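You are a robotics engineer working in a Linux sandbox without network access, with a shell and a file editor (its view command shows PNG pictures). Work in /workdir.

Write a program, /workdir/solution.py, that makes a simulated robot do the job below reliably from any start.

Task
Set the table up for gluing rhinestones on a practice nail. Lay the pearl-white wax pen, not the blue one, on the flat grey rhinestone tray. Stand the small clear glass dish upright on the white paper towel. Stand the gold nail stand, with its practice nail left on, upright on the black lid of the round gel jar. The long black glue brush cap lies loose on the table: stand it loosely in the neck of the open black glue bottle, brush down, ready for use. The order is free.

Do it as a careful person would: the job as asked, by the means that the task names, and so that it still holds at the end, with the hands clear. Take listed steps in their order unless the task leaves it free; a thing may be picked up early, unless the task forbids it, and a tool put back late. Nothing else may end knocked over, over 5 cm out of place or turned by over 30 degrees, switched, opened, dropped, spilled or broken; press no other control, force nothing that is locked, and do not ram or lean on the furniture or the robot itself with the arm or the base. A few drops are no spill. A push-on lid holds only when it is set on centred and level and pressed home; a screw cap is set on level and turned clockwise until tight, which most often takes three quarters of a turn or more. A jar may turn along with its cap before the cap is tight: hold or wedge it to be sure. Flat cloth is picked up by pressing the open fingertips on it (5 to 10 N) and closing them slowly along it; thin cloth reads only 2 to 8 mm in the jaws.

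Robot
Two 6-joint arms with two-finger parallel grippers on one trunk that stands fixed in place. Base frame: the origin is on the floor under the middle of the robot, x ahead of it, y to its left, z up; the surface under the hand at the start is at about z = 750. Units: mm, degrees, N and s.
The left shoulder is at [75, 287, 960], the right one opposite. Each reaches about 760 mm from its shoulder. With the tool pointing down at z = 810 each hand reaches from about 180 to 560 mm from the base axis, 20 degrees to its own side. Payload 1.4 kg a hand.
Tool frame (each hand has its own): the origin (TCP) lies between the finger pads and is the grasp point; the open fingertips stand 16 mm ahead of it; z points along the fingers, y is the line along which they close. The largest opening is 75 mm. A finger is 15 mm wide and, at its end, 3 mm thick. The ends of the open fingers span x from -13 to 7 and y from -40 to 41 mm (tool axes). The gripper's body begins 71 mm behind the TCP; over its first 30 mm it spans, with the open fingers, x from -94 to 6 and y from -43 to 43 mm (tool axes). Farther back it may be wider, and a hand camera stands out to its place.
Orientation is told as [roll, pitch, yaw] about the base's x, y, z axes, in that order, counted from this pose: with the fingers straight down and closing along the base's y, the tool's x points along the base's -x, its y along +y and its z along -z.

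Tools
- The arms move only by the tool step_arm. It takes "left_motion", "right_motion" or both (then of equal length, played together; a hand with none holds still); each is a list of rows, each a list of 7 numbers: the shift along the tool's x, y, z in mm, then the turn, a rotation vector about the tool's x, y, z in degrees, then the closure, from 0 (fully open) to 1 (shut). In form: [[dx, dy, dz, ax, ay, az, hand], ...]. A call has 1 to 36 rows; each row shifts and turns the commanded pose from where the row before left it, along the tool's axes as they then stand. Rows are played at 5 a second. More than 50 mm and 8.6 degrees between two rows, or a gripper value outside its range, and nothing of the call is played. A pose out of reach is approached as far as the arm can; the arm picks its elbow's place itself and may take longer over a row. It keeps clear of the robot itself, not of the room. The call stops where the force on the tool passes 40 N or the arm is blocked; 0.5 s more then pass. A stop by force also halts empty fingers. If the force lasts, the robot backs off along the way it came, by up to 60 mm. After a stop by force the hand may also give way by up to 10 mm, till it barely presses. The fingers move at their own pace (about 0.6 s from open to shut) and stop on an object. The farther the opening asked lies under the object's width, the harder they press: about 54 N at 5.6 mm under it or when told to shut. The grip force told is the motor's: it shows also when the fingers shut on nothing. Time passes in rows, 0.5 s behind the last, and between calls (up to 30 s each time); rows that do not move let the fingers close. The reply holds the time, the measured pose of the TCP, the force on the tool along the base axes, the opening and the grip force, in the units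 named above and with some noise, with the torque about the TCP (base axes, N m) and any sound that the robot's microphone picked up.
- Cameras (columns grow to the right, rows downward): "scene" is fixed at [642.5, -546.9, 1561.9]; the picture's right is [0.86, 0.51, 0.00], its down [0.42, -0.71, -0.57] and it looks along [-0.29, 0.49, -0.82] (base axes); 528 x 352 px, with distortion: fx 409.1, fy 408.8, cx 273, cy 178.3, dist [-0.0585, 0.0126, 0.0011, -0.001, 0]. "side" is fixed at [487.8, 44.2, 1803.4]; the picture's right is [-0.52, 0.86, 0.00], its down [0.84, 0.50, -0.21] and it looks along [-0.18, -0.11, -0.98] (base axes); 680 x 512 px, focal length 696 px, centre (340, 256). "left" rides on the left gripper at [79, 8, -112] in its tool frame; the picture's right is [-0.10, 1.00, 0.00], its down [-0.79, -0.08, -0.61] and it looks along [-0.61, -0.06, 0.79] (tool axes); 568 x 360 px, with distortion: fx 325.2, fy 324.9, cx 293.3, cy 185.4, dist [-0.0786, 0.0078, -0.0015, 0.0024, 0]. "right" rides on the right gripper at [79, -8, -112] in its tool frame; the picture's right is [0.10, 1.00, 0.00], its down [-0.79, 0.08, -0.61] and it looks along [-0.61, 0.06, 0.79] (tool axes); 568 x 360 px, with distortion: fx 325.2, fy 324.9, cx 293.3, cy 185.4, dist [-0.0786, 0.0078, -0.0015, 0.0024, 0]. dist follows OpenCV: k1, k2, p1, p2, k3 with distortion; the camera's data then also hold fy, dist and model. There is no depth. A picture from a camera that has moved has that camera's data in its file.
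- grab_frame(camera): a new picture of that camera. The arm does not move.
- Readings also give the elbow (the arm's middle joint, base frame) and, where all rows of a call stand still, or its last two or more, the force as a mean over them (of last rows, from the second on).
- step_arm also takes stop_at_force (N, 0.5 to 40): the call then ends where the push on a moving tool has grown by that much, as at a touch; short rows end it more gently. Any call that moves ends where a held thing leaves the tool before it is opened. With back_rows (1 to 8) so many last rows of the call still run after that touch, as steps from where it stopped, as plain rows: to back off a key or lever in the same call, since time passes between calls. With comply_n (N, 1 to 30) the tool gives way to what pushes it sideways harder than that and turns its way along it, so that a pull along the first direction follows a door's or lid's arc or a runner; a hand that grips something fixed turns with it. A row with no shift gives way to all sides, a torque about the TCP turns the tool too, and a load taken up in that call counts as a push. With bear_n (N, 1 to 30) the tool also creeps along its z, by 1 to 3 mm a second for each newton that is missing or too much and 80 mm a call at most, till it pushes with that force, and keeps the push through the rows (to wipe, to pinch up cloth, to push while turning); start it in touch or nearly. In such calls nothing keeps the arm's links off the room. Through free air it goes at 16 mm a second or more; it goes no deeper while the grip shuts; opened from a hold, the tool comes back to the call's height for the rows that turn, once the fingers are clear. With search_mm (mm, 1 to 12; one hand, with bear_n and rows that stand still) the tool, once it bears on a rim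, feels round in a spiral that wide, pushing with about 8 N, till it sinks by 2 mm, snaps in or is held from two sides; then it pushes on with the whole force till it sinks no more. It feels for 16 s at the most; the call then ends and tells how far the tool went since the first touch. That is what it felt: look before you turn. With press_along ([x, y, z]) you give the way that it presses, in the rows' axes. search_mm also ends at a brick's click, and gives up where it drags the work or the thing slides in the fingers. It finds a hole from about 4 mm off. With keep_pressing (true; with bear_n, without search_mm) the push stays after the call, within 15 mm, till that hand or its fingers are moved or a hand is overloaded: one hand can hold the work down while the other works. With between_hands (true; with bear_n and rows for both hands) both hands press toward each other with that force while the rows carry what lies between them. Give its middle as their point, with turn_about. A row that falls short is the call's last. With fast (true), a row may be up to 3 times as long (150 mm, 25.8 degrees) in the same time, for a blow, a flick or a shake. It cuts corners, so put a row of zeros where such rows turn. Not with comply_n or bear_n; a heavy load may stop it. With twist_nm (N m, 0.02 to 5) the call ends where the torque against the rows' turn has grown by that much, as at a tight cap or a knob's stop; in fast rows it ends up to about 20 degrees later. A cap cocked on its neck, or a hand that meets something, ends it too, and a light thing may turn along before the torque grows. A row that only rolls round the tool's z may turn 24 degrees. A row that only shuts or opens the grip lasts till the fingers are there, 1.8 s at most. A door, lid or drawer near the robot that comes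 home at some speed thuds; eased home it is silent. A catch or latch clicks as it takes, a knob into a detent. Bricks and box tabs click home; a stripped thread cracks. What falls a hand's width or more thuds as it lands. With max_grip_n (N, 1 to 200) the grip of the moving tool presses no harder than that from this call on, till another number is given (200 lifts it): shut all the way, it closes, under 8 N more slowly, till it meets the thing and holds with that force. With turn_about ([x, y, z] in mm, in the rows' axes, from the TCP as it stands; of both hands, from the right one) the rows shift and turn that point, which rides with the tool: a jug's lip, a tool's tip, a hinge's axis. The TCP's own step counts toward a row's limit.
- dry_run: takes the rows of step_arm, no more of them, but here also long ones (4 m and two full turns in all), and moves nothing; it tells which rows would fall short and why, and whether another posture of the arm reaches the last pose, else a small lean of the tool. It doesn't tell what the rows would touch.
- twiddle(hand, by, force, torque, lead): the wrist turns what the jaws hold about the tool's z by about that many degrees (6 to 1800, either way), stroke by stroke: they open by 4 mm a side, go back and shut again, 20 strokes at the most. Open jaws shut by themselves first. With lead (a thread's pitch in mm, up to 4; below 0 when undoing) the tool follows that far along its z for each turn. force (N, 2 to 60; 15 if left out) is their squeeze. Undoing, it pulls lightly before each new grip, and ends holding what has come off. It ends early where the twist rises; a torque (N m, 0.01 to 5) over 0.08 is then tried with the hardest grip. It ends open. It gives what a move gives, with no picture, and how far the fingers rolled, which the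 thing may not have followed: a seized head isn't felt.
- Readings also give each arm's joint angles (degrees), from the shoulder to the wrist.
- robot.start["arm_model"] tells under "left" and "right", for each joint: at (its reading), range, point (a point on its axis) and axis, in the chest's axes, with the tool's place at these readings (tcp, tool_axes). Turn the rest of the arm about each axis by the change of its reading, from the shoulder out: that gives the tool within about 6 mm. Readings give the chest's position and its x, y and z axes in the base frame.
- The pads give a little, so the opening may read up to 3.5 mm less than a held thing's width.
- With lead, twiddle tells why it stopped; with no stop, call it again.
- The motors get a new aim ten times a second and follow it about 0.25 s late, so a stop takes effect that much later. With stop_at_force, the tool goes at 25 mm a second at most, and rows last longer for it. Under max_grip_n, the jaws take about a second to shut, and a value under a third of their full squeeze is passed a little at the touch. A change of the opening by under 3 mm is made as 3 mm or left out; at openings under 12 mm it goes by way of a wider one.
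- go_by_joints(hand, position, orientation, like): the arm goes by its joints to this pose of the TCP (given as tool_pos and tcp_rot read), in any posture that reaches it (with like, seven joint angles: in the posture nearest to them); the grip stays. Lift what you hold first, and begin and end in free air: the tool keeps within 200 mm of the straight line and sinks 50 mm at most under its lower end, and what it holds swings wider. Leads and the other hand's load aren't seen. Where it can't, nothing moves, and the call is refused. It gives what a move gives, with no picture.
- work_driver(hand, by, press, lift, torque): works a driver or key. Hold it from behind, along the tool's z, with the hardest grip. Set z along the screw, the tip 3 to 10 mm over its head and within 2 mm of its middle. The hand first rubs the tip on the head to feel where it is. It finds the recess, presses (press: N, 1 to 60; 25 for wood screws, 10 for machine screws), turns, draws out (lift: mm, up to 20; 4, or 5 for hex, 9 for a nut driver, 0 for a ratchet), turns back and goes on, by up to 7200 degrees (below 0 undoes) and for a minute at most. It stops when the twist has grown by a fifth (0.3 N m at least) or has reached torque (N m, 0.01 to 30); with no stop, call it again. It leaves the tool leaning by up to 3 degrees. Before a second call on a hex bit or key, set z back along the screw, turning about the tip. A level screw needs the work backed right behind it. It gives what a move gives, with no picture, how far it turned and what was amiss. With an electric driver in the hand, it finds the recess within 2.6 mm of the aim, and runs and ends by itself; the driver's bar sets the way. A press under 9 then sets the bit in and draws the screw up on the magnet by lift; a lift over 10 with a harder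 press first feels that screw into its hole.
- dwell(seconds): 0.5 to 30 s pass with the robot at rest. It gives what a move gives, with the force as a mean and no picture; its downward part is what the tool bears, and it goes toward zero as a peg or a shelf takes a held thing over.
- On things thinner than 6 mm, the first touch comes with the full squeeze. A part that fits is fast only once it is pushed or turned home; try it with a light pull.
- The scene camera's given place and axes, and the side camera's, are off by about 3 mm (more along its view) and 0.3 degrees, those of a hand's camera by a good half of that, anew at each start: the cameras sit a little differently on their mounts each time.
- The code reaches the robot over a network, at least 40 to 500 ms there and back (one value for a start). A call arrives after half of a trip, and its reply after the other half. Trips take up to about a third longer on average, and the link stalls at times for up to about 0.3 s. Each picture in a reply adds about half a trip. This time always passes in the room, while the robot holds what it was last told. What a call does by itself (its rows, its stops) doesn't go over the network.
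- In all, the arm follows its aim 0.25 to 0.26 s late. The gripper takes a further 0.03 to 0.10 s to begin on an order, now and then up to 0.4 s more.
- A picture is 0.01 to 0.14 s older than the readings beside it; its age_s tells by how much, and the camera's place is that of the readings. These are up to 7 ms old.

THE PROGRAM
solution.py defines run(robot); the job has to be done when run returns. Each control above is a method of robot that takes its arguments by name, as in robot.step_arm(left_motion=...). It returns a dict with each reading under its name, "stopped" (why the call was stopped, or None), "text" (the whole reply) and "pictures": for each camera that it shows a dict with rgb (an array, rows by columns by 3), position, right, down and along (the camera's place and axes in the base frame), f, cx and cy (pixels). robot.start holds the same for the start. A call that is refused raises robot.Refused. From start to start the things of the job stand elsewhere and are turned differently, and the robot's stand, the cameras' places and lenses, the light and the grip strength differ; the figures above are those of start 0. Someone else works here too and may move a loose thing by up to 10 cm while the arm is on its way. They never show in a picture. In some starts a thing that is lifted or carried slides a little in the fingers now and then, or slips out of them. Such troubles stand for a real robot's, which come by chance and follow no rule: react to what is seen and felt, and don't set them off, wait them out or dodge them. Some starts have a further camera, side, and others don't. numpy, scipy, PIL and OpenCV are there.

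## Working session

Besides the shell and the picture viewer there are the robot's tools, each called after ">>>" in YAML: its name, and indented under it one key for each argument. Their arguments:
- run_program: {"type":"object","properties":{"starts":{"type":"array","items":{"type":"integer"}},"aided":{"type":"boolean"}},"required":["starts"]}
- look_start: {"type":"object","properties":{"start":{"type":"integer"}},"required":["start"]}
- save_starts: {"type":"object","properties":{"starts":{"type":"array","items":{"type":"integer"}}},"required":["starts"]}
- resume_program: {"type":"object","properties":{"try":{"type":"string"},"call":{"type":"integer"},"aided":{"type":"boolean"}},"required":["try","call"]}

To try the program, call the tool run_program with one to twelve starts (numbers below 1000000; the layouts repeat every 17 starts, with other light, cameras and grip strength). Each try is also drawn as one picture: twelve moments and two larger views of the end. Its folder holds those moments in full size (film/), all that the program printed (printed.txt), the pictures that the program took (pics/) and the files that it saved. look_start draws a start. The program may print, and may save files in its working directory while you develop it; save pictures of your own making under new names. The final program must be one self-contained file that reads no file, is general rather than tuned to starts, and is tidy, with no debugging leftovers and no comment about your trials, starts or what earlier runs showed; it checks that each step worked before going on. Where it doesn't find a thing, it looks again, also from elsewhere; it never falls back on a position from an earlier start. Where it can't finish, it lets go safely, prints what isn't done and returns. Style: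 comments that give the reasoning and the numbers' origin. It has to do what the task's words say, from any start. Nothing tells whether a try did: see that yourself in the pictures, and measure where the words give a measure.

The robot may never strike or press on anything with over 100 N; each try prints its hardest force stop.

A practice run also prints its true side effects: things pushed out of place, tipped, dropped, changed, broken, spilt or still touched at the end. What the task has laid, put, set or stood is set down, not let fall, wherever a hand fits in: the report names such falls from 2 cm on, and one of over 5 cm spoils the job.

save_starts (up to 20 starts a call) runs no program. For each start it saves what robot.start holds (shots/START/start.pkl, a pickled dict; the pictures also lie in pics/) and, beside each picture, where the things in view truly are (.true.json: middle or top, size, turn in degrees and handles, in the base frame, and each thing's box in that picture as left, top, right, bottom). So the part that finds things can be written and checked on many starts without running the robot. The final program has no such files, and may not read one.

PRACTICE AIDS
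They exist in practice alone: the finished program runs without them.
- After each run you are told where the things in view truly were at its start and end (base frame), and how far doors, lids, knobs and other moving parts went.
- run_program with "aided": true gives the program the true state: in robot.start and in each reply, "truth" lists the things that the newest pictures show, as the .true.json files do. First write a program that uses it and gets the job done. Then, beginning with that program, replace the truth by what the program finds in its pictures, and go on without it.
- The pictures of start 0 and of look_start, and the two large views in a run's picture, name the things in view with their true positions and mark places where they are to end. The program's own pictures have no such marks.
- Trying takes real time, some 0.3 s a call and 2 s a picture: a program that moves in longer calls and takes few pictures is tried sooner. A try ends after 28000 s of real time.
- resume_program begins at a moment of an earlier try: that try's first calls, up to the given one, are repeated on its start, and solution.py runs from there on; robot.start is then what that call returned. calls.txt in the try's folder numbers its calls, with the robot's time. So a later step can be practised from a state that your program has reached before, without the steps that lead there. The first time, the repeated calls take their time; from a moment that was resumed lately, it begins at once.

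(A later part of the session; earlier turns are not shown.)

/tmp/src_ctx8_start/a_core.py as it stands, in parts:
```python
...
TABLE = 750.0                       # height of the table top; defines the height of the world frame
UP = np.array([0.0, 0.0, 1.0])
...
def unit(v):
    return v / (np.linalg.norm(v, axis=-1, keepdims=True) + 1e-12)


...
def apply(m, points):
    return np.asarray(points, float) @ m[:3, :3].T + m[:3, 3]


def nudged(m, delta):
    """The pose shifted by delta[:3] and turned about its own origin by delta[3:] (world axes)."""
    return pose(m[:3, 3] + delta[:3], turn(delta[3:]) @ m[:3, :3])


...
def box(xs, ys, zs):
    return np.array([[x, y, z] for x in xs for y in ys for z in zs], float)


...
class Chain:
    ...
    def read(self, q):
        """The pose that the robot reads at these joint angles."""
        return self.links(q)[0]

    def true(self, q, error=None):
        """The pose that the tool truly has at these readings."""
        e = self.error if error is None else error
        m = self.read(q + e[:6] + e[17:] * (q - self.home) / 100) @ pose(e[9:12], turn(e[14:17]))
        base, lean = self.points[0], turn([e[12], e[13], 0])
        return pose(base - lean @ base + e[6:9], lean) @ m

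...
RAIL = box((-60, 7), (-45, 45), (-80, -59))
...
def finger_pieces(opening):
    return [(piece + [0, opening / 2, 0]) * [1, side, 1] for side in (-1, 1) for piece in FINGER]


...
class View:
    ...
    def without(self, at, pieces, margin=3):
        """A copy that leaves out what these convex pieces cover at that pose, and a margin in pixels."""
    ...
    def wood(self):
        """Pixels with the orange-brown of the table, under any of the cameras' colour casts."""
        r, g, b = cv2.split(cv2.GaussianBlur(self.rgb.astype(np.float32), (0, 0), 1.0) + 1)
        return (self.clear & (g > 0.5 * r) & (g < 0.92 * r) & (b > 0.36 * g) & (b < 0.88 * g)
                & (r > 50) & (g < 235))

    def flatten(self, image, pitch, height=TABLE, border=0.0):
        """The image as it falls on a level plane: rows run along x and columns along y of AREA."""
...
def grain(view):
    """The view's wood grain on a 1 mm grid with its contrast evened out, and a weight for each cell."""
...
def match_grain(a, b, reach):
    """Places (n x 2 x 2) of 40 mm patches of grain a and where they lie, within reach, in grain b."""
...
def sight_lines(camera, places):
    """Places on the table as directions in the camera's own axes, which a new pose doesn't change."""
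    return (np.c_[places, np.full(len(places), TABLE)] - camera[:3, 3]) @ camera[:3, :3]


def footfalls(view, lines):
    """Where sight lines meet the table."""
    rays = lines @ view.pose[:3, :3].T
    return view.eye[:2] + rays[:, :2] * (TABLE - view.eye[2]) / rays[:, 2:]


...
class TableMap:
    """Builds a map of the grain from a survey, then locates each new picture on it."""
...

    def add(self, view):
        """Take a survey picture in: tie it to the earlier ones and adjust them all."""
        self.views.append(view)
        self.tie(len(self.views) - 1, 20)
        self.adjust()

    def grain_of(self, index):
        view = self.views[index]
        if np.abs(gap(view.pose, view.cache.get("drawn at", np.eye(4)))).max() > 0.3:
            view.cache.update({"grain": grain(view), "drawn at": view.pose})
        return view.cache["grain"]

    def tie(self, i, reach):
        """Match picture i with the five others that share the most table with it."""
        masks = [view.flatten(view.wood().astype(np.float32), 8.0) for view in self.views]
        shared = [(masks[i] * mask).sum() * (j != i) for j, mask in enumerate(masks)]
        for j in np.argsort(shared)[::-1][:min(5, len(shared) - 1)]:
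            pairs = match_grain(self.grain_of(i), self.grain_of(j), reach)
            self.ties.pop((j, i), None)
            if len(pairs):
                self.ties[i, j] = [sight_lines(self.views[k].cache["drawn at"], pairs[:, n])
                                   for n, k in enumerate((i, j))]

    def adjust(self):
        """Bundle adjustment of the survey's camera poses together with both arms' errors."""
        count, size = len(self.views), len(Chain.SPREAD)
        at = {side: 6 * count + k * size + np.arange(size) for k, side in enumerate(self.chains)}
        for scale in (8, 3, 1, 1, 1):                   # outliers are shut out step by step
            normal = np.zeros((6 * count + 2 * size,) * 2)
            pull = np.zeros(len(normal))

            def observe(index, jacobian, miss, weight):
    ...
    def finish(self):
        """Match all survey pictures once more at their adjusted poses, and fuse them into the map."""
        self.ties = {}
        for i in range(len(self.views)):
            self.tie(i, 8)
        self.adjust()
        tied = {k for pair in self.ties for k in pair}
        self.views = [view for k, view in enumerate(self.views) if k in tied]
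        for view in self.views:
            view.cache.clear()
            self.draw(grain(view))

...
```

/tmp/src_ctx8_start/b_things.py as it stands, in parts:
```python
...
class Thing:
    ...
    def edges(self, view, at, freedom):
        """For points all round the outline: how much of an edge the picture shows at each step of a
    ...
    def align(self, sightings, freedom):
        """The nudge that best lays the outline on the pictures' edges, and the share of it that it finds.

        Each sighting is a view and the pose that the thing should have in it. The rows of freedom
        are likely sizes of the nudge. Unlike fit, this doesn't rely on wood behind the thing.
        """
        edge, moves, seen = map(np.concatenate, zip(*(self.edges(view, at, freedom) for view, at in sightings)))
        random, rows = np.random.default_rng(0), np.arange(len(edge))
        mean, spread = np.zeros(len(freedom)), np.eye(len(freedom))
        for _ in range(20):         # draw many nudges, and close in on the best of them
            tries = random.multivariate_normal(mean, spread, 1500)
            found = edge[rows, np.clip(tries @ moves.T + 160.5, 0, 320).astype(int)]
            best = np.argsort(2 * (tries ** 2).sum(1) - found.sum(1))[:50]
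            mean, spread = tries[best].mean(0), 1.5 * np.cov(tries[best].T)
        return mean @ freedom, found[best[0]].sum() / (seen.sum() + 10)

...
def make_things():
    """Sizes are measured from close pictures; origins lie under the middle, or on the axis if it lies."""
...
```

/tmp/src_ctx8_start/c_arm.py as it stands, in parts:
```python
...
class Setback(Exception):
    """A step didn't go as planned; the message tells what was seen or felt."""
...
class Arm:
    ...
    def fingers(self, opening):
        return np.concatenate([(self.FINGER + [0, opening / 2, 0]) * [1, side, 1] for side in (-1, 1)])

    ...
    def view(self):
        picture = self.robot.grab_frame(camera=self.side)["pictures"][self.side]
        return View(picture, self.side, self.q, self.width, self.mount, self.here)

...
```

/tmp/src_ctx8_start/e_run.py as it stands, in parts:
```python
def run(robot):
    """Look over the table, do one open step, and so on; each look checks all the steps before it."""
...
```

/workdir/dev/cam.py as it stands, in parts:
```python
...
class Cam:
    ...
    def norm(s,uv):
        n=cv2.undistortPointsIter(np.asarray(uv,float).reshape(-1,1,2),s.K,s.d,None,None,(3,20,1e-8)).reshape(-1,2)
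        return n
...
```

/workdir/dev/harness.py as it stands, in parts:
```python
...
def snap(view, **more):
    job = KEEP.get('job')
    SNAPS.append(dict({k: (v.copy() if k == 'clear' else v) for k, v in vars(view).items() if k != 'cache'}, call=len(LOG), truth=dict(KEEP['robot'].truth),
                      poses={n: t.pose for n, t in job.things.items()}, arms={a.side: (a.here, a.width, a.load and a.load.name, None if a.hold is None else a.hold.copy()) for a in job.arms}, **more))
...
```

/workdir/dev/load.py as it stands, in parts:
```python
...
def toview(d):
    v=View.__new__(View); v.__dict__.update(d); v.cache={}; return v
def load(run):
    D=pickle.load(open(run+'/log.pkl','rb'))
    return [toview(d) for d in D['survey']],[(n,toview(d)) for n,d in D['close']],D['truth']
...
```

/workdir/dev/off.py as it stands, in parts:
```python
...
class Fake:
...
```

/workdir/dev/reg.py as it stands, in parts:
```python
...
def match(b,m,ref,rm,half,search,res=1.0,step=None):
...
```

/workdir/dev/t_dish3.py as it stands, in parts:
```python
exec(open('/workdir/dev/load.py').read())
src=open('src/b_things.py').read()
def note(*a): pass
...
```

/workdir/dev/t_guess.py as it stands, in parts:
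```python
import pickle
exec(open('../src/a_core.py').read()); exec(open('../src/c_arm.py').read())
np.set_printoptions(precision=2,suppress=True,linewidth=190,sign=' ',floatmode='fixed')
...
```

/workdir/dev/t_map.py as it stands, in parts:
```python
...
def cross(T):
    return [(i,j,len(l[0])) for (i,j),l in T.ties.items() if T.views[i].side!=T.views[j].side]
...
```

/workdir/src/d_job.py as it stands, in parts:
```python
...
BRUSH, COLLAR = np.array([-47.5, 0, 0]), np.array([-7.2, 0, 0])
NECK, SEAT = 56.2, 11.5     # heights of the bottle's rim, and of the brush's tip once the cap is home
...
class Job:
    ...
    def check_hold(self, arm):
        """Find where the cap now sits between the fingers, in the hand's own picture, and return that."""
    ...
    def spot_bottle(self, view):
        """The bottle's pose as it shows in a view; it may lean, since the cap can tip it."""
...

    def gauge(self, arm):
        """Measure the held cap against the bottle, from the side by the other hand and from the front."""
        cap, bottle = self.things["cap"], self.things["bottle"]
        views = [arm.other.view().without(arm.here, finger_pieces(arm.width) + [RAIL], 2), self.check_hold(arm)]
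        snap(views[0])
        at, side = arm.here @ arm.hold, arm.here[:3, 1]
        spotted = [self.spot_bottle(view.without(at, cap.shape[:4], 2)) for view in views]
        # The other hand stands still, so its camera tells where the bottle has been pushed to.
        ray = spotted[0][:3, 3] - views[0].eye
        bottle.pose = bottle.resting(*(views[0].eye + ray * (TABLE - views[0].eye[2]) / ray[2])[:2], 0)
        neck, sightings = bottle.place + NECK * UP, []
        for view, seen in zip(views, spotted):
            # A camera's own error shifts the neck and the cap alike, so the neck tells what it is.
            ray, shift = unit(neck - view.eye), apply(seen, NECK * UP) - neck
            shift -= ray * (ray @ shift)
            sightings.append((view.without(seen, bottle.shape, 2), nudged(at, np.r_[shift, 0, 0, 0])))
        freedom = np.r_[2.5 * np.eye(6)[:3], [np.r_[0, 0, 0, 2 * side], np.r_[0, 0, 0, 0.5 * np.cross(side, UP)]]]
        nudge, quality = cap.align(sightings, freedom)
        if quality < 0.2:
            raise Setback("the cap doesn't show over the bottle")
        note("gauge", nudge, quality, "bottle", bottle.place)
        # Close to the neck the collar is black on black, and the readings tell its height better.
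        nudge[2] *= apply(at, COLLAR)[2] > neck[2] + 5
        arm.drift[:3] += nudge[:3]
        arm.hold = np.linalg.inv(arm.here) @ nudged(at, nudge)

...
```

View /workdir/v/a.png

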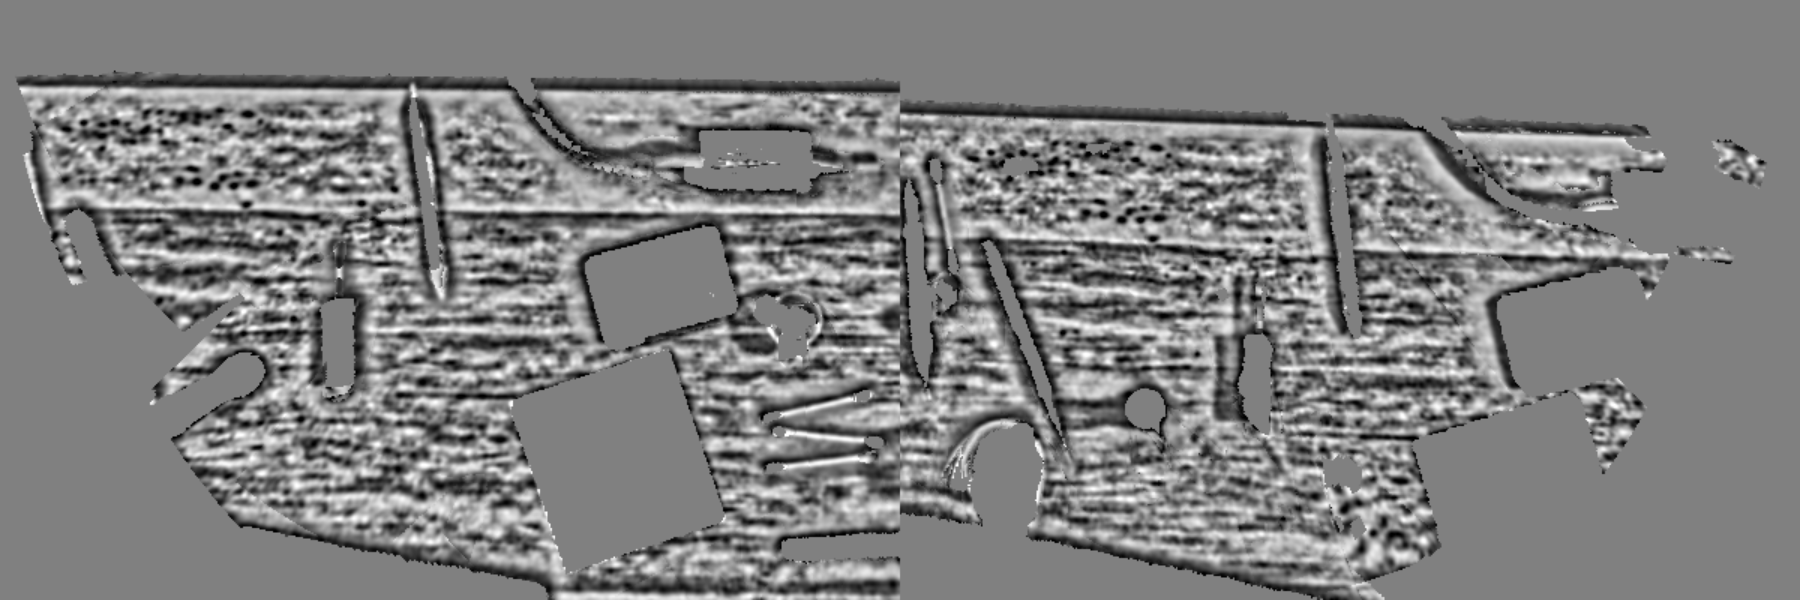

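```bash
cd /workdir; python - <<'E'
p='src/a_core.py'; s=open(p).read()
old=s[s.index("    def add(self, view):"):s.index("    def grain_of(self, index):")]
new='''    def add(self, view):
        """Take a survey picture in: tie it to the same hand's earlier ones and adjust them all."""
        self.views.append(view)
        self.tie(len(self.views) - 1, True, 5, 20)
        self.adjust()

'''
s=s.replace(old,new)
old=s[s.index("    def tie(self, i, reach):"):s.index("    def adjust(self):")]
new='''    def tie(self, i, own, count, reach):
        """Match picture i with those of its own hand, or of the other, that share the most table with it."""
        masks = [view.flatten(view.wood().astype(np.float32), 8.0) for view in self.views]
        others = [j for j, view in enumerate(self.views) if j != i and (view.side == self.views[i].side) == own]
        for j in sorted(others, key=lambda j: -(masks[i] * masks[j]).sum())[:count]:
            pairs = match_grain(self.grain_of(i), self.grain_of(j), reach)
            if len(pairs) >= 15:        # a good overlap gives 50 or more, and chance up to about 10
                self.ties.pop((j, i), None)
                self.ties[i, j] = [sight_lines(self.views[k].cache["drawn at"], pairs[:, n])
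                                   for n, k in enumerate((i, j))]

'''
s=s.replace(old,new)
old=s[s.index('        """Match all survey pictures once more'):s.index("        tied = {k for pair")]
new='''        """Join the two hands' pictures, match all once more at their adjusted poses, and fuse them into the map.

        The join waits until now because an uncalibrated wrist shifts a picture by several
        centimetres, and over such a distance the streaky grain also fits in wrong places.
        """
        for i in range(len(self.views)):
            self.tie(i, False, 1, 35)
        self.adjust()
        self.ties = {}
        for i in range(len(self.views)):
            self.tie(i, True, 4, 8)
            self.tie(i, False, 2, 8)
        self.adjust()
'''
s=s.replace(old,new)
open(p,'w').write(s)
E
cat > dev/t_join.py <<'E'
exec(open('/workdir/dev/off.py').read())
from multiprocessing import Pool
def mosaic(views,side):
    tot=w=0
    for v in views:
        if v.side==side: g=grain(v); tot=tot+g[0]*g[1]; w=w+g[1]
    return (tot/(w+1e-3)).astype(np.float32),w
def apart(views):
    p=match_grain(mosaic(views,'left'),mosaic(views,'right'),40)
    if not len(p): return 'none'
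    d=p[:,1]-p[:,0]; return f"{len(p)}:{np.median(np.linalg.norm(d,axis=1)):.1f}/{np.percentile(np.linalg.norm(d,axis=1),90):.1f}"
def one(run):
    D=pickle.load(open(run+'/log.pkl','rb')); D.pop('snaps',None)
    old=apart([toview(d) for d in D['survey']]); t=time.process_time()
    job=Job(Fake(D['start'])); T=job.table=TableMap({a.side:a.chain for a in job.arms})
    for d in D['survey']:
        v=toview(d); v.pose=T.chains[v.side].true(v.q)@v.mount; T.add(v)
    mid=apart(T.views); t1=time.process_time(); T.finish(); t2=time.process_time()
    cr=[len(l[0]) for (i,j),l in T.ties.items() if T.views[i].side!=T.views[j].side]
    res=max(np.median(np.linalg.norm(footfalls(T.views[i],l[0])-footfalls(T.views[j],l[1]),axis=1)) for (i,j),l in T.ties.items())
    return f"{run[5:8]}/{run[14:]} old {old} before {mid} after {apart(T.views)} cross {len(cr)}/{sum(cr)} views {len(T.views)} worst {res:.1f} t{t2-t1:.0f} w4 "+' '.join(f"{c.error[3]:.1f}" for c in T.chains.values())
runs=sum([sorted(glob.glob('runs/'+g)) for g in sys.argv[1:]],[])
with Pool(2) as p:
    for t in p.imap(one,runs): print(t,flush=True)
E
time python dev/t_join.py '023*' '021*' '017*' '018*'
```

```text
023/2017 old 183:25.0/28.1 before 199:7.8/9.2 after 203:0.3/1.3 cross 23/1385 views 22 worst 0.7 t24 w4 -1.6 7.2
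021/1000 old 204:0.2/1.0 before 202:8.6/9.2 after 203:0.2/1.0 cross 25/1665 views 22 worst 1.1 t24 w4 -3.5 0.8
021/1001 old 213:0.3/1.1 before 213:5.7/7.3 after 213:0.3/1.2 cross 28/1681 views 22 worst 1.1 t23 w4 0.7 -1.1
017/40 old 243:0.3/1.0 before 238:3.8/5.9 after 242:0.2/1.0 cross 25/2127 views 22 worst 0.7 t26 w4 0.4 -0.6
017/41 old 223:0.3/1.1 before 221:2.7/3.3 after 221:0.3/1.1 cross 24/1718 views 22 worst 0.6 t20 w4 1.0 0.1
017/42 old 260:0.2/0.9 before 259:1.3/2.7 after 262:0.2/0.9 cross 27/2121 views 22 worst 0.7 t28 w4 -0.3 0.4
017/43 old 240:0.3/1.0 before 248:5.2/6.5 after 240:0.3/1.1 cross 26/2069 views 22 worst 0.6 t26 w4 1.6 0.6
017/44 old 239:0.3/1.1 before 219:10.7/13.2 after 240:0.3/1.2 cross 26/2115 views 22 worst 1.0 t25 w4 -1.4 0.1
017/45 old 204:0.2/1.0 before 204:9.8/11.1 after 205:0.2/1.0 cross 25/1454 views 22 worst 0.8 t24 w4 -1.6 7.2
017/46 old 235:0.4/1.2 before 229:7.3/8.6 after 234:0.4/1.2 cross 26/1944 views 22 worst 2.1 t25 w4 3.2 0.2
017/47 old 231:0.4/1.4 before 225:6.4/7.8 after 233:0.4/1.5 cross 26/1948 views 22 worst 3.0 t27 w4 -2.7 3.4
017/48 old 247:0.3/1.1 before 240:9.2/9.6 after 250:0.3/1.2 cross 27/2120 views 22 worst 1.1 t20 w4 -3.4 0.5
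017/49 old 227:0.3/1.0 before 221:6.1/8.0 after 224:0.3/1.0 cross 28/1782 views 22 worst 1.2 t24 w4 0.8 -1.3
017/50 old 227:0.4/1.2 before 219:9.3/10.1 after 223:0.4/1.2 cross 25/1950 views 22 worst 0.9 t24 w4 -2.4 -0.1
017/55 old 227:0.3/1.2 before 230:6.5/7.7 after 227:0.3/1.3 cross 26/1733 views 22 worst 1.9 t24 w4 0.8 3.6
018/56 old 244:0.4/1.7 before 242:5.6/8.3 after 245:0.4/1.7 cross 28/1691 views 22 worst 1.5 t24 w4 1.1 0.7
Still running in the background as job /tmp/bash_jobs.1000/cd6d0d20b331 (pid 9790).
```

```bash
sleep 150; tail -n +17 /tmp/bash_jobs.1000/cd6d0d20b331/stdout; cat /tmp/bash_jobs.1000/cd6d0d20b331/rc; cd /workdir; cmp solution.py /tmp/final_v2.py && echo solution is v2; grep -n "def tie" -A 10 src/a_core.py
```

```text
018/57 old 254:0.3/1.0 before 246:3.1/5.0 after 254:0.3/1.0 cross 27/2171 views 22 worst 1.4 t25 w4 0.4 -0.5
018/58 old 229:0.3/1.0 before 233:2.2/3.4 after 229:0.3/1.1 cross 26/1829 views 22 worst 0.9 t28 w4 1.2 0.2
018/59 old 255:0.2/1.0 before 257:1.9/2.9 after 253:0.2/0.8 cross 27/2043 views 22 worst 0.5 t26 w4 -0.3 0.2
018/60 old 261:0.4/1.2 before 265:5.9/7.8 after 258:0.4/1.1 cross 28/2273 views 22 worst 0.9 t26 w4 1.6 0.9
018/61 old 236:0.3/1.0 before 231:7.2/9.5 after 237:0.3/1.0 cross 27/2127 views 22 worst 0.6 t24 w4 -1.6 0.2
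018/62 old 208:0.3/1.0 before 204:6.8/8.3 after 209:0.3/1.0 cross 23/1459 views 22 worst 1.5 t21 w4 -1.9 7.1
0
solution is v2
362:    def tie(self, i, own, count, reach):
363-        """Match picture i with those of its own hand, or of the other, that share the most table with it."""
364-        masks = [view.flatten(view.wood().astype(np.float32), 8.0) for view in self.views]
365-        others = [j for j, view in enumerate(self.views) if j != i and (view.side == self.views[i].side) == own]
366-        for j in sorted(others, key=lambda j: -(masks[i] * masks[j]).sum())[:count]:
367-            pairs = match_grain(self.grain_of(i), self.grain_of(j), reach)
368-            if len(pairs) >= 15:        # a good overlap gives 50 or more, and chance up to about 10
369-                self.ties.pop((j, i), None)
370-                self.ties[i, j] = [sight_lines(self.views[k].cache["drawn at"], pairs[:, n])
371-                                   for n, k in enumerate((i, j))]
372-
```

```bash
cd /workdir; cat > dev/mk_gauge.py <<'E'
# store a few gauge moments of each logged run
exec(open('/workdir/dev/off.py').read())
import re
out=[]
for run in sorted(glob.glob('runs/01[6789]_start*')+glob.glob('runs/021*')):
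    L=open(run+'/notes.txt').read().split('\n'); idx=[i for i,l in enumerate(L) if '] holder' in l]
    if not idx: continue
    S=L[idx[-1]:]; n=[int(re.match(r'\[\d+\|(\d+)\]',l)[1]) for l in S if '] gauge' in l]
    if len(n)<4: continue
    D=pickle.load(open(run+'/log.pkl','rb')); sn=D['snaps']; side=S[0].split()[-2]
    def tip(k): h=sn[k-1]['arms'][side]; return apply(h[0]@h[3],BRUSH)[2]-TABLE-NECK
    brush=[k for k in n if tip(k)>-3]; inside=[k for k in n if tip(k)<=-3]
    if not brush or not inside: continue
    for tag,k in (('first',brush[0]),('rim',brush[-1]),('in',inside[0]),('collar',inside[-1])):
        a,b=sn[k-2],sn[k-1]; assert a['side']==side and b['side']!=side,(run,k)
        out.append(dict(run=run[5:8]+'/'+run[14:],tag=tag,holder=a,watcher=b,side=side,tip=tip(k)))
pickle.dump(out,open('/tmp/gauges.pkl','wb')); print(len(out))
E
python dev/mk_gauge.py; ls -la /tmp/gauges.pkl
cat > dev/g_lib.py <<'E'
exec(open('/workdir/dev/off.py').read())
from multiprocessing import Pool
def note(*a): pass
G=pickle.load(open('/tmp/gauges.pkl','rb'))
class FA:
    def __init__(s,d,side):
        s.d=d; s.base,s.width,_,s.hold=d['arms'][side]; s.drift=np.zeros(6); s.empty=False
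    @property
    def here(s): return nudged(s.base,s.drift)
    def view(s): return toview(s.d)
def setup(g,fwd=0,tilt=0):
    job=Job.__new__(Job); job.things={t.name:t for t in make_things()} if not hasattr(setup,'T') else setup.T; setup.T=job.things
    for n,t in job.things.items(): t.pose=g['watcher']['poses'][n]
    arm=FA(g['holder'],g['side']); arm.other=FA(g['watcher'],g['watcher']['side'])
    side=arm.here[:3,1]; at=arm.here@arm.hold
    arm.hold=np.linalg.inv(arm.here)@nudged(at,np.r_[0,0,0,tilt*side])
    if fwd:     # the arm is elsewhere than it is thought to be, and so is its camera
        shift=np.r_[fwd*np.cross(side,UP),0,0,0]; arm.base=nudged(arm.base,shift); arm.d=dict(arm.d,pose=nudged(arm.d['pose'],shift))
    return job,arm
def result(job,arm):
    at=arm.here@arm.hold; b=job.things['bottle'].place; side=arm.here[:3,1]; f=np.cross(side,UP)
    p=np.array([apply(at,BRUSH),apply(at,COLLAR)])-b
    return np.r_[p@f,p@side]
E
cat > dev/t_gauge.py <<'E'
exec(open('/workdir/dev/g_lib.py').read())
P=[(0,0),(0,8),(0,-8),(0,14),(0,-14),(6,0),(-6,0),(5,6)]
def one(g):
    out=[]
    for fwd,tilt in P:
        job,arm=setup(g,fwd,tilt)
        try: job.gauge(arm); out.append(result(job,arm))
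        except Setback: out.append(np.full(4,np.nan))
    return np.array(out)
if __name__=='__main__':
    sel=[g for g in G if g['tag'] in sys.argv[1:]]
    with Pool(2) as p: R=np.array(p.map(one,sel))
    np.save('/tmp/R.npy',R)
    for tag in sys.argv[1:]:
        r=R[[g['tag']==tag for g in sel]]; k=1 if tag=='collar' else 0; e=abs(r[:,:,k]-r[:,:1,k])
        print(tag,len(r),'| good/setback/wrong:',*[f"{p}:{(e[:,i]<1.2).sum()}/{np.isnan(e[:,i]).sum()}/{(e[:,i]>2.5).sum()}" for i,p in enumerate(P)])
E
time python dev/t_gauge.py first rim
```

```text
128
-rw-r--r-- 1 agent agent 241851359 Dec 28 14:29 /tmp/gauges.pkl
first 32 | good/setback/wrong: (0, 0):32/0/0 (0, 8):15/0/17 (0, -8):4/0/27 (0, 14):1/1/29 (0, -14):0/0/32 (6, 0):12/0/16 (-6, 0):24/4/2 (5, 6):9/0/8
rim 32 | good/setback/wrong: (0, 0):32/0/0 (0, 8):19/0/13 (0, -8):6/0/26 (0, 14):0/0/32 (0, -14):0/0/32 (6, 0):14/0/12 (-6, 0):24/0/4 (5, 6):2/0/9
real	8m19.464s
user	16m16.138s
sys	0m6.788s
```

```bash
cd /workdir; cat > dev/t_land.py <<'E'
exec(open('/workdir/dev/g_lib.py').read())
def one(g):
    job,arm=setup(g); cap,bottle=job.things['cap'],job.things['bottle']
    v=arm.other.view(); at,side=arm.here@arm.hold,arm.here[:3,1]; f=np.cross(side,UP)
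    seen=job.spot_bottle(v.without(at,cap.shape[:4],2)); shift=apply(seen,NECK*UP)-bottle.place-NECK*UP; ray=unit(bottle.place+NECK*UP-v.eye); shift-=ray*(ray@shift)
    at=nudged(at,np.r_[shift,0,0,0]); fr=np.array([np.r_[f,0,0,0],np.r_[0,0,0,side],np.r_[UP,0,0,0]])
    edge,moves,sn=cap.edges(v.without(seen,bottle.shape,2),at,fr)
    T=box(np.arange(-14,14.1,.4),np.arange(-18,18.1,.75),np.arange(-6,6.1,1.5)); rows=np.arange(len(edge))
    sc=edge[rows,np.clip(T@moves.T+160.5,0,320).astype(int)].sum(1); q=sc/(sn.sum()+10)
    tipd=(apply(nudged(at,0.1*fr[1]),BRUSH)-apply(at,BRUSH))@f*10; tip=T[:,0]+T[:,1]*tipd
    near=(abs(T[:,0])<4)&(abs(T[:,1])<5); b=np.where(near,q,-9).argmax(); false=abs(tip-tip[b])>2.5; c=np.where(false,q,-9).argmax()
    return f"{g['run']:9s}{g['tag']:6s}n{sn.sum()} true {q[b]:.2f} @{T[b][0]:.1f},{T[b][1]:.1f},{T[b][2]:.0f} false {q[c]:.2f} @{T[c][0]:.1f},{T[c][1]:.1f},{T[c][2]:.0f}"
with Pool(2) as p: R=p.map(one,[g for g in G if g['tag'] in sys.argv[1:]])
for a,b in zip(R[::2],R[1::2]): print(a,'|',b[9:])
E
time python dev/t_land.py first rim
```

```text
016/34   first n151 true 0.40 @2.4,0.0,3 false 0.22 @4.0,-2.2,3 | rim   n136 true 0.46 @0.4,0.0,0 false 0.26 @-1.2,2.2,0
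016/35   first n166 true 0.50 @0.0,0.0,0 false 0.29 @1.6,-1.5,0 | rim   n150 true 0.45 @0.0,0.0,0 false 0.22 @-1.2,2.2,0
016/36   first n160 true 0.33 @-1.6,2.2,2 false 0.22 @-3.2,4.5,0 | rim   n142 true 0.36 @-0.4,0.8,-2 false 0.21 @-1.2,3.0,-2
016/37   first n223 true 0.49 @-0.4,-0.8,0 false 0.33 @-1.2,1.5,0 | rim   n212 true 0.48 @0.0,0.0,0 false 0.32 @-1.2,2.2,0
016/39   first n161 true 0.51 @0.8,0.0,2 false 0.30 @-0.8,2.2,2 | rim   n154 true 0.48 @0.8,-0.8,-3 false 0.26 @-0.4,-6.0,-3
017/40   first n125 true 0.36 @-2.4,-0.8,0 false 0.21 @-1.2,3.8,0 | rim   n110 true 0.47 @0.0,0.0,0 false 0.24 @0.4,3.8,0
017/41   first n179 true 0.49 @-0.4,0.0,2 false 0.28 @1.2,-2.2,2 | rim   n158 true 0.48 @0.0,0.0,0 false 0.25 @1.2,-2.2,0
017/42   first n174 true 0.46 @-0.8,0.0,0 false 0.24 @-2.0,2.2,0 | rim   n155 true 0.48 @-0.4,0.0,0 false 0.28 @-1.6,2.2,0
017/43   first n174 true 0.20 @-2.8,3.8,0 false 0.43 @-4.4,6.0,0 | rim   n149 true 0.58 @2.0,0.0,2 false 0.27 @3.2,-2.2,-3
017/44   first n209 true 0.41 @0.4,0.0,0 false 0.26 @-1.2,2.2,0 | rim   n199 true 0.39 @0.0,0.0,0 false 0.25 @-1.6,2.2,0
017/45   first n173 true 0.16 @-4.0,4.5,-2 false 0.46 @-4.0,8.2,-2 | rim   n177 true 0.44 @0.0,0.0,-4 false 0.29 @-1.2,2.2,-4
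017/46   first n174 true 0.55 @0.8,0.0,2 false 0.33 @2.0,-2.2,2 | rim   n165 true 0.52 @0.0,0.0,0 false 0.30 @1.2,-2.2,0
017/47   first n187 true 0.40 @0.8,-0.8,2 false 0.26 @2.0,-3.0,2 | rim   n161 true 0.46 @0.0,0.0,0 false 0.30 @-1.6,2.2,0
017/48   first n156 true 0.41 @0.0,0.8,0 false 0.24 @-1.2,3.0,0 | rim   n148 true 0.38 @0.4,0.0,2 false 0.24 @-0.8,2.2,0
017/49   first n160 true 0.46 @-0.4,0.0,2 false 0.34 @0.8,-2.2,2 | rim   n136 true 0.39 @0.0,0.0,-3 false 0.26 @1.6,-1.5,-3
017/50   first n163 true 0.48 @-0.8,0.0,2 false 0.27 @-2.4,3.0,2 | rim   n155 true 0.54 @0.8,0.0,0 false 0.31 @2.4,-3.0,0
017/55   first n160 true 0.40 @0.4,-0.8,2 false 0.23 @-1.2,1.5,2 | rim   n149 true 0.45 @0.4,0.0,-2 false 0.25 @2.0,-2.2,-2
018/56   first n132 true 0.39 @0.8,-0.8,2 false 0.27 @-0.4,1.5,2 | rim   n119 true 0.40 @0.0,0.0,0 false 0.25 @-1.2,2.2,0
018/57   first n147 true 0.40 @-0.8,0.0,2 false 0.25 @-2.0,2.2,2 | rim   n131 true 0.44 @0.0,0.0,0 false 0.22 @-1.6,2.2,0
018/58   first n177 true 0.52 @0.4,0.0,2 false 0.33 @-1.2,2.2,2 | rim   n160 true 0.52 @-0.4,0.0,0 false 0.30 @0.8,-2.2,0
018/59   first n158 true 0.51 @0.4,1.5,2 false 0.23 @-0.4,-4.5,2 | rim   n157 true 0.51 @-1.2,0.0,-2 false 0.24 @-2.4,2.2,-2
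018/60   first n135 true 0.52 @0.4,0.0,0 false 0.28 @-0.8,2.2,0 | rim   n124 true 0.54 @0.4,0.0,2 false 0.27 @-0.8,2.2,2
018/61   first n169 true 0.55 @1.2,0.0,3 false 0.32 @-0.4,2.2,3 | rim   n149 true 0.54 @0.4,0.0,2 false 0.27 @-1.2,2.2,2
018/62   first n178 true 0.50 @-0.8,2.2,0 false 0.30 @0.4,0.0,0 | rim   n168 true 0.44 @-0.4,0.0,-3 false 0.27 @0.8,-2.2,-3
019/56   first n128 true 0.33 @0.4,0.8,2 false 0.31 @1.6,-1.5,2 | rim   n108 true 0.32 @-1.6,-1.5,-2 false 0.28 @-1.6,2.2,-2
019/59   first n165 true 0.56 @0.0,0.0,0 false 0.28 @-1.6,2.2,0 | rim   n152 true 0.51 @0.8,0.0,0 false 0.27 @-0.8,2.2,0
019/61   first n169 true 0.53 @-0.8,0.0,2 false 0.29 @-2.4,2.2,2 | rim   n150 true 0.57 @0.0,0.0,2 false 0.31 @1.2,-2.2,2
019/62   first n182 true 0.52 @0.4,-0.8,0 false 0.30 @-0.8,1.5,0 | rim   n189 true 0.48 @-0.4,0.0,0 false 0.29 @1.2,-2.2,0
019/63   first n205 true 0.48 @0.8,0.8,2 false 0.28 @-0.4,3.0,2 | rim   n194 true 0.47 @0.8,0.0,-3 false 0.28 @-0.4,2.2,-3
019/69   first n172 true 0.46 @0.0,-2.2,0 false 0.26 @-1.2,0.0,0 | rim   n161 true 0.51 @0.0,0.0,0 false 0.26 @1.2,-2.2,0
021/1000 first n160 true 0.39 @0.8,0.0,2 false 0.30 @-0.4,2.2,2 | rim   n144 true 0.38 @-0.4,0.0,0 false 0.24 @-1.6,2.2,0
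021/1001 first n180 true 0.49 @-0.4,0.0,2 false 0.29 @0.8,-2.2,2 | rim   n152 true 0.44 @0.0,0.0,0 false 0.32 @1.2,-2.2,0
real	0m16.770s
user	0m28.204s
sys	0m3.800s
```

```bash
cd /workdir; python - <<'E'
p='src/b_things.py'; s=open(p).read()
s=s.replace('''        for _ in range(20):         # draw many nudges, and close in on the best of them
            tries = random.multivariate_normal(mean, spread, 1500)
''','''        for count in [15000] + [1200] * 15:     # draw many nudges, and close in on the best of them
            tries = random.multivariate_normal(mean, spread, count)
''')
open(p,'w').write(s)
p='src/d_job.py'; s=open(p).read()
s=s.replace('''    def gauge(self, arm):
        """Measure the held cap against the bottle, from the side by the other hand and from the front."""
        cap, bottle = self.things["cap"], self.things["bottle"]
        views = [arm.other.view().without(arm.here, finger_pieces(arm.width) + [RAIL], 2), self.check_hold(arm)]
        snap(views[0])
''','''    def check_swing(self, arm, view):
        """Find the held cap in a side view, searching widely: it can swing by many degrees between the fingers."""
        cap, bottle = self.things["cap"], self.things["bottle"]
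        at, side = arm.here @ arm.hold, arm.here[:3, 1]
        view = view.without(arm.here, finger_pieces(arm.width) + [RAIL], 2).without(bottle.pose, bottle.shape, 2)
        freedom = np.array([np.r_[5 * np.cross(side, UP), 0, 0, 0], np.r_[3 * UP, 0, 0, 0], np.r_[0, 0, 0, 8 * side]])
        nudge, quality = cap.align([(view, at)], freedom)
        note("swing", nudge, quality)
        if quality < 0.22:      # the right place gives 0.3 to 0.6
            raise Setback("the other hand doesn't see the brush")
        arm.drift[:2] += nudge[:2]
        arm.hold = np.linalg.inv(arm.here) @ nudged(at, nudge * [1, 1, 0, 1, 1, 1])

    def gauge(self, arm):
        """Measure the held cap against the bottle, from the side by the other hand and from the front."""
        cap, bottle, profile = self.things["cap"], self.things["bottle"], arm.other.view()
        if apply(arm.here @ arm.hold, COLLAR)[2] > TABLE + NECK + 18:       # enough of the stem shows
            self.check_swing(arm, profile)
        views = [profile.without(arm.here, finger_pieces(arm.width) + [RAIL], 2), self.check_hold(arm)]
        snap(views[0])
''')
open(p,'w').write(s)
E
cat > dev/t_swing.py <<'E'
exec(open('/workdir/dev/g_lib.py').read())
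Q=[]
def note(*a):
    if a[0]=='swing': Q.append(a[2])
P=[(0,0),(0,8),(0,-8),(0,14),(0,-14),(7,0),(-7,0),(5,6),(-4,-8)]
def one(g):
    out=[]
    for fwd,tilt in P:
        job,arm=setup(g,fwd,tilt)
        try: job.check_swing(arm,arm.other.view()); out.append(np.r_[result(job,arm),Q[-1]])
        except Setback: out.append(np.r_[np.full(4,np.nan),Q[-1]])
    return np.array(out)
sel=[g for g in G if g['tag'] in sys.argv[1:]]
with Pool(2) as p: R=np.array(p.map(one,sel))
for tag in sys.argv[1:]:
    r=R[[g['tag']==tag for g in sel]]; k=1 if tag=='collar' else 0; e=abs(r[:,:,k]-r[:,:1,k])
    print(tag,len(r),'| good/setback/wrong:',*[f"{p}:{(e[:,i]<1.2).sum()}/{np.isnan(e[:,i]).sum()}/{(e[:,i]>2.5).sum()}" for i,p in enumerate(P)])
    print('  q0',np.sort(r[:,0,4])[:8],'q good',np.percentile(r[...,4][e<1.2],[0,2,10,50]),'q wrong',np.sort(r[...,4][e>2.5]),'q setback',np.sort(r[...,4][np.isnan(e)]))
E
time python dev/t_swing.py first rim in
```

```text
first 32 | good/setback/wrong: (0, 0):32/0/0 (0, 8):32/0/0 (0, -8):32/0/0 (0, 14):31/1/0 (0, -14):31/0/0 (7, 0):26/6/0 (-7, 0):32/0/0 (5, 6):29/3/0 (-4, -8):32/0/0
  q0 [ 0.35  0.35  0.39  0.39  0.39  0.40  0.41  0.41] q good [ 0.23  0.25  0.30  0.43] q wrong [] q setback [ 0.14  0.16  0.17  0.17  0.17  0.17  0.18  0.20  0.20  0.21]
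rim 32 | good/setback/wrong: (0, 0):32/0/0 (0, 8):31/0/1 (0, -8):32/0/0 (0, 14):31/1/0 (0, -14):32/0/0 (7, 0):27/5/0 (-7, 0):32/0/0 (5, 6):29/3/0 (-4, -8):32/0/0
  q0 [ 0.32  0.40  0.40  0.41  0.42  0.42  0.44  0.45] q good [ 0.22  0.25  0.29  0.43] q wrong [ 0.24] q setback [ 0.15  0.16  0.17  0.18  0.18  0.19  0.20  0.21  0.22]
in 32 | good/setback/wrong: (0, 0):32/0/0 (0, 8):32/0/0 (0, -8):31/0/0 (0, 14):23/7/0 (0, -14):28/0/1 (7, 0):13/18/0 (-7, 0):32/0/0 (5, 6):23/9/0 (-4, -8):31/0/0
  q0 [ 0.36  0.38  0.39  0.40  0.41  0.42  0.44  0.44] q good [ 0.22  0.23  0.25  0.44] q wrong [ 0.32] q setback [ 0.12  0.13  0.15  0.15  0.15  0.15  0.17  0.17  0.17  0.17  0.17  0.18  0.18  0.18  0.19  0.19  0.19  0.20  0.20  0.20  0.20  0.20  0.20  0.20  0.21  0.21  0.21  0.21  0.21  0.21  0.22
  0.22  0.22  0.22]
real	2m5.514s
user	4m0.117s
sys	0m6.384s
```

```bash
cd /workdir; python - <<'E'
p='src/d_job.py'; s=open(p).read()
old=s[s.index("    def check_swing(self, arm, view):"):s.index("    def gauge(self, arm):")]
new='''    def check_swing(self, arm, profile):
        """Find the held cap in a view from the side, searching widely: it can swing between the fingers."""
        cap, bottle, side = self.things["cap"], self.things["bottle"], arm.here[:3, 1]
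        freedom = np.array([np.r_[5 * np.cross(side, UP), 0, 0, 0], np.r_[3 * UP, 0, 0, 0], np.r_[0, 0, 0, 8 * side]])
        for _ in range(2):      # the second time, the fingers are left out where they really are
            view = profile.without(arm.here, finger_pieces(arm.width) + [RAIL], 2).without(bottle.pose, bottle.shape, 2)
            at = arm.here @ arm.hold
            nudge, quality = cap.align([(view, at)], freedom)
            note("swing", nudge, quality)
            arm.drift[:2] += nudge[:2]
            arm.hold = np.linalg.inv(arm.here) @ nudged(at, nudge * [1, 1, 0, 1, 1, 1])
        if quality < 0.25:      # the right place gives 0.32 to 0.6
            raise Setback("the other hand doesn't see the brush")

'''
s=s.replace(old,new)
open(p,'w').write(s)
E
time python dev/t_swing.py first rim in
```

```text
first 32 | good/setback/wrong: (0, 0):32/0/0 (0, 8):32/0/0 (0, -8):32/0/0 (0, 14):32/0/0 (0, -14):32/0/0 (7, 0):32/0/0 (-7, 0):32/0/0 (5, 6):32/0/0 (-4, -8):32/0/0
  q0 [ 0.35  0.38  0.39  0.40  0.40  0.40  0.41  0.42] q good [ 0.31  0.34  0.39  0.50] q wrong [] q setback []
rim 32 | good/setback/wrong: (0, 0):32/0/0 (0, 8):32/0/0 (0, -8):32/0/0 (0, 14):32/0/0 (0, -14):32/0/0 (7, 0):32/0/0 (-7, 0):32/0/0 (5, 6):32/0/0 (-4, -8):32/0/0
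  q0 [ 0.34  0.40  0.40  0.41  0.42  0.43  0.44  0.46] q good [ 0.32  0.34  0.41  0.50] q wrong [] q setback []
in 32 | good/setback/wrong: (0, 0):32/0/0 (0, 8):32/0/0 (0, -8):32/0/0 (0, 14):32/0/0 (0, -14):32/0/0 (7, 0):32/0/0 (-7, 0):32/0/0 (5, 6):32/0/0 (-4, -8):32/0/0
  q0 [ 0.37  0.38  0.40  0.41  0.41  0.42  0.44  0.45] q good [ 0.35  0.36  0.40  0.49] q wrong [] q setback []
real	3m43.528s
user	7m8.199s
sys	0m11.596s
```

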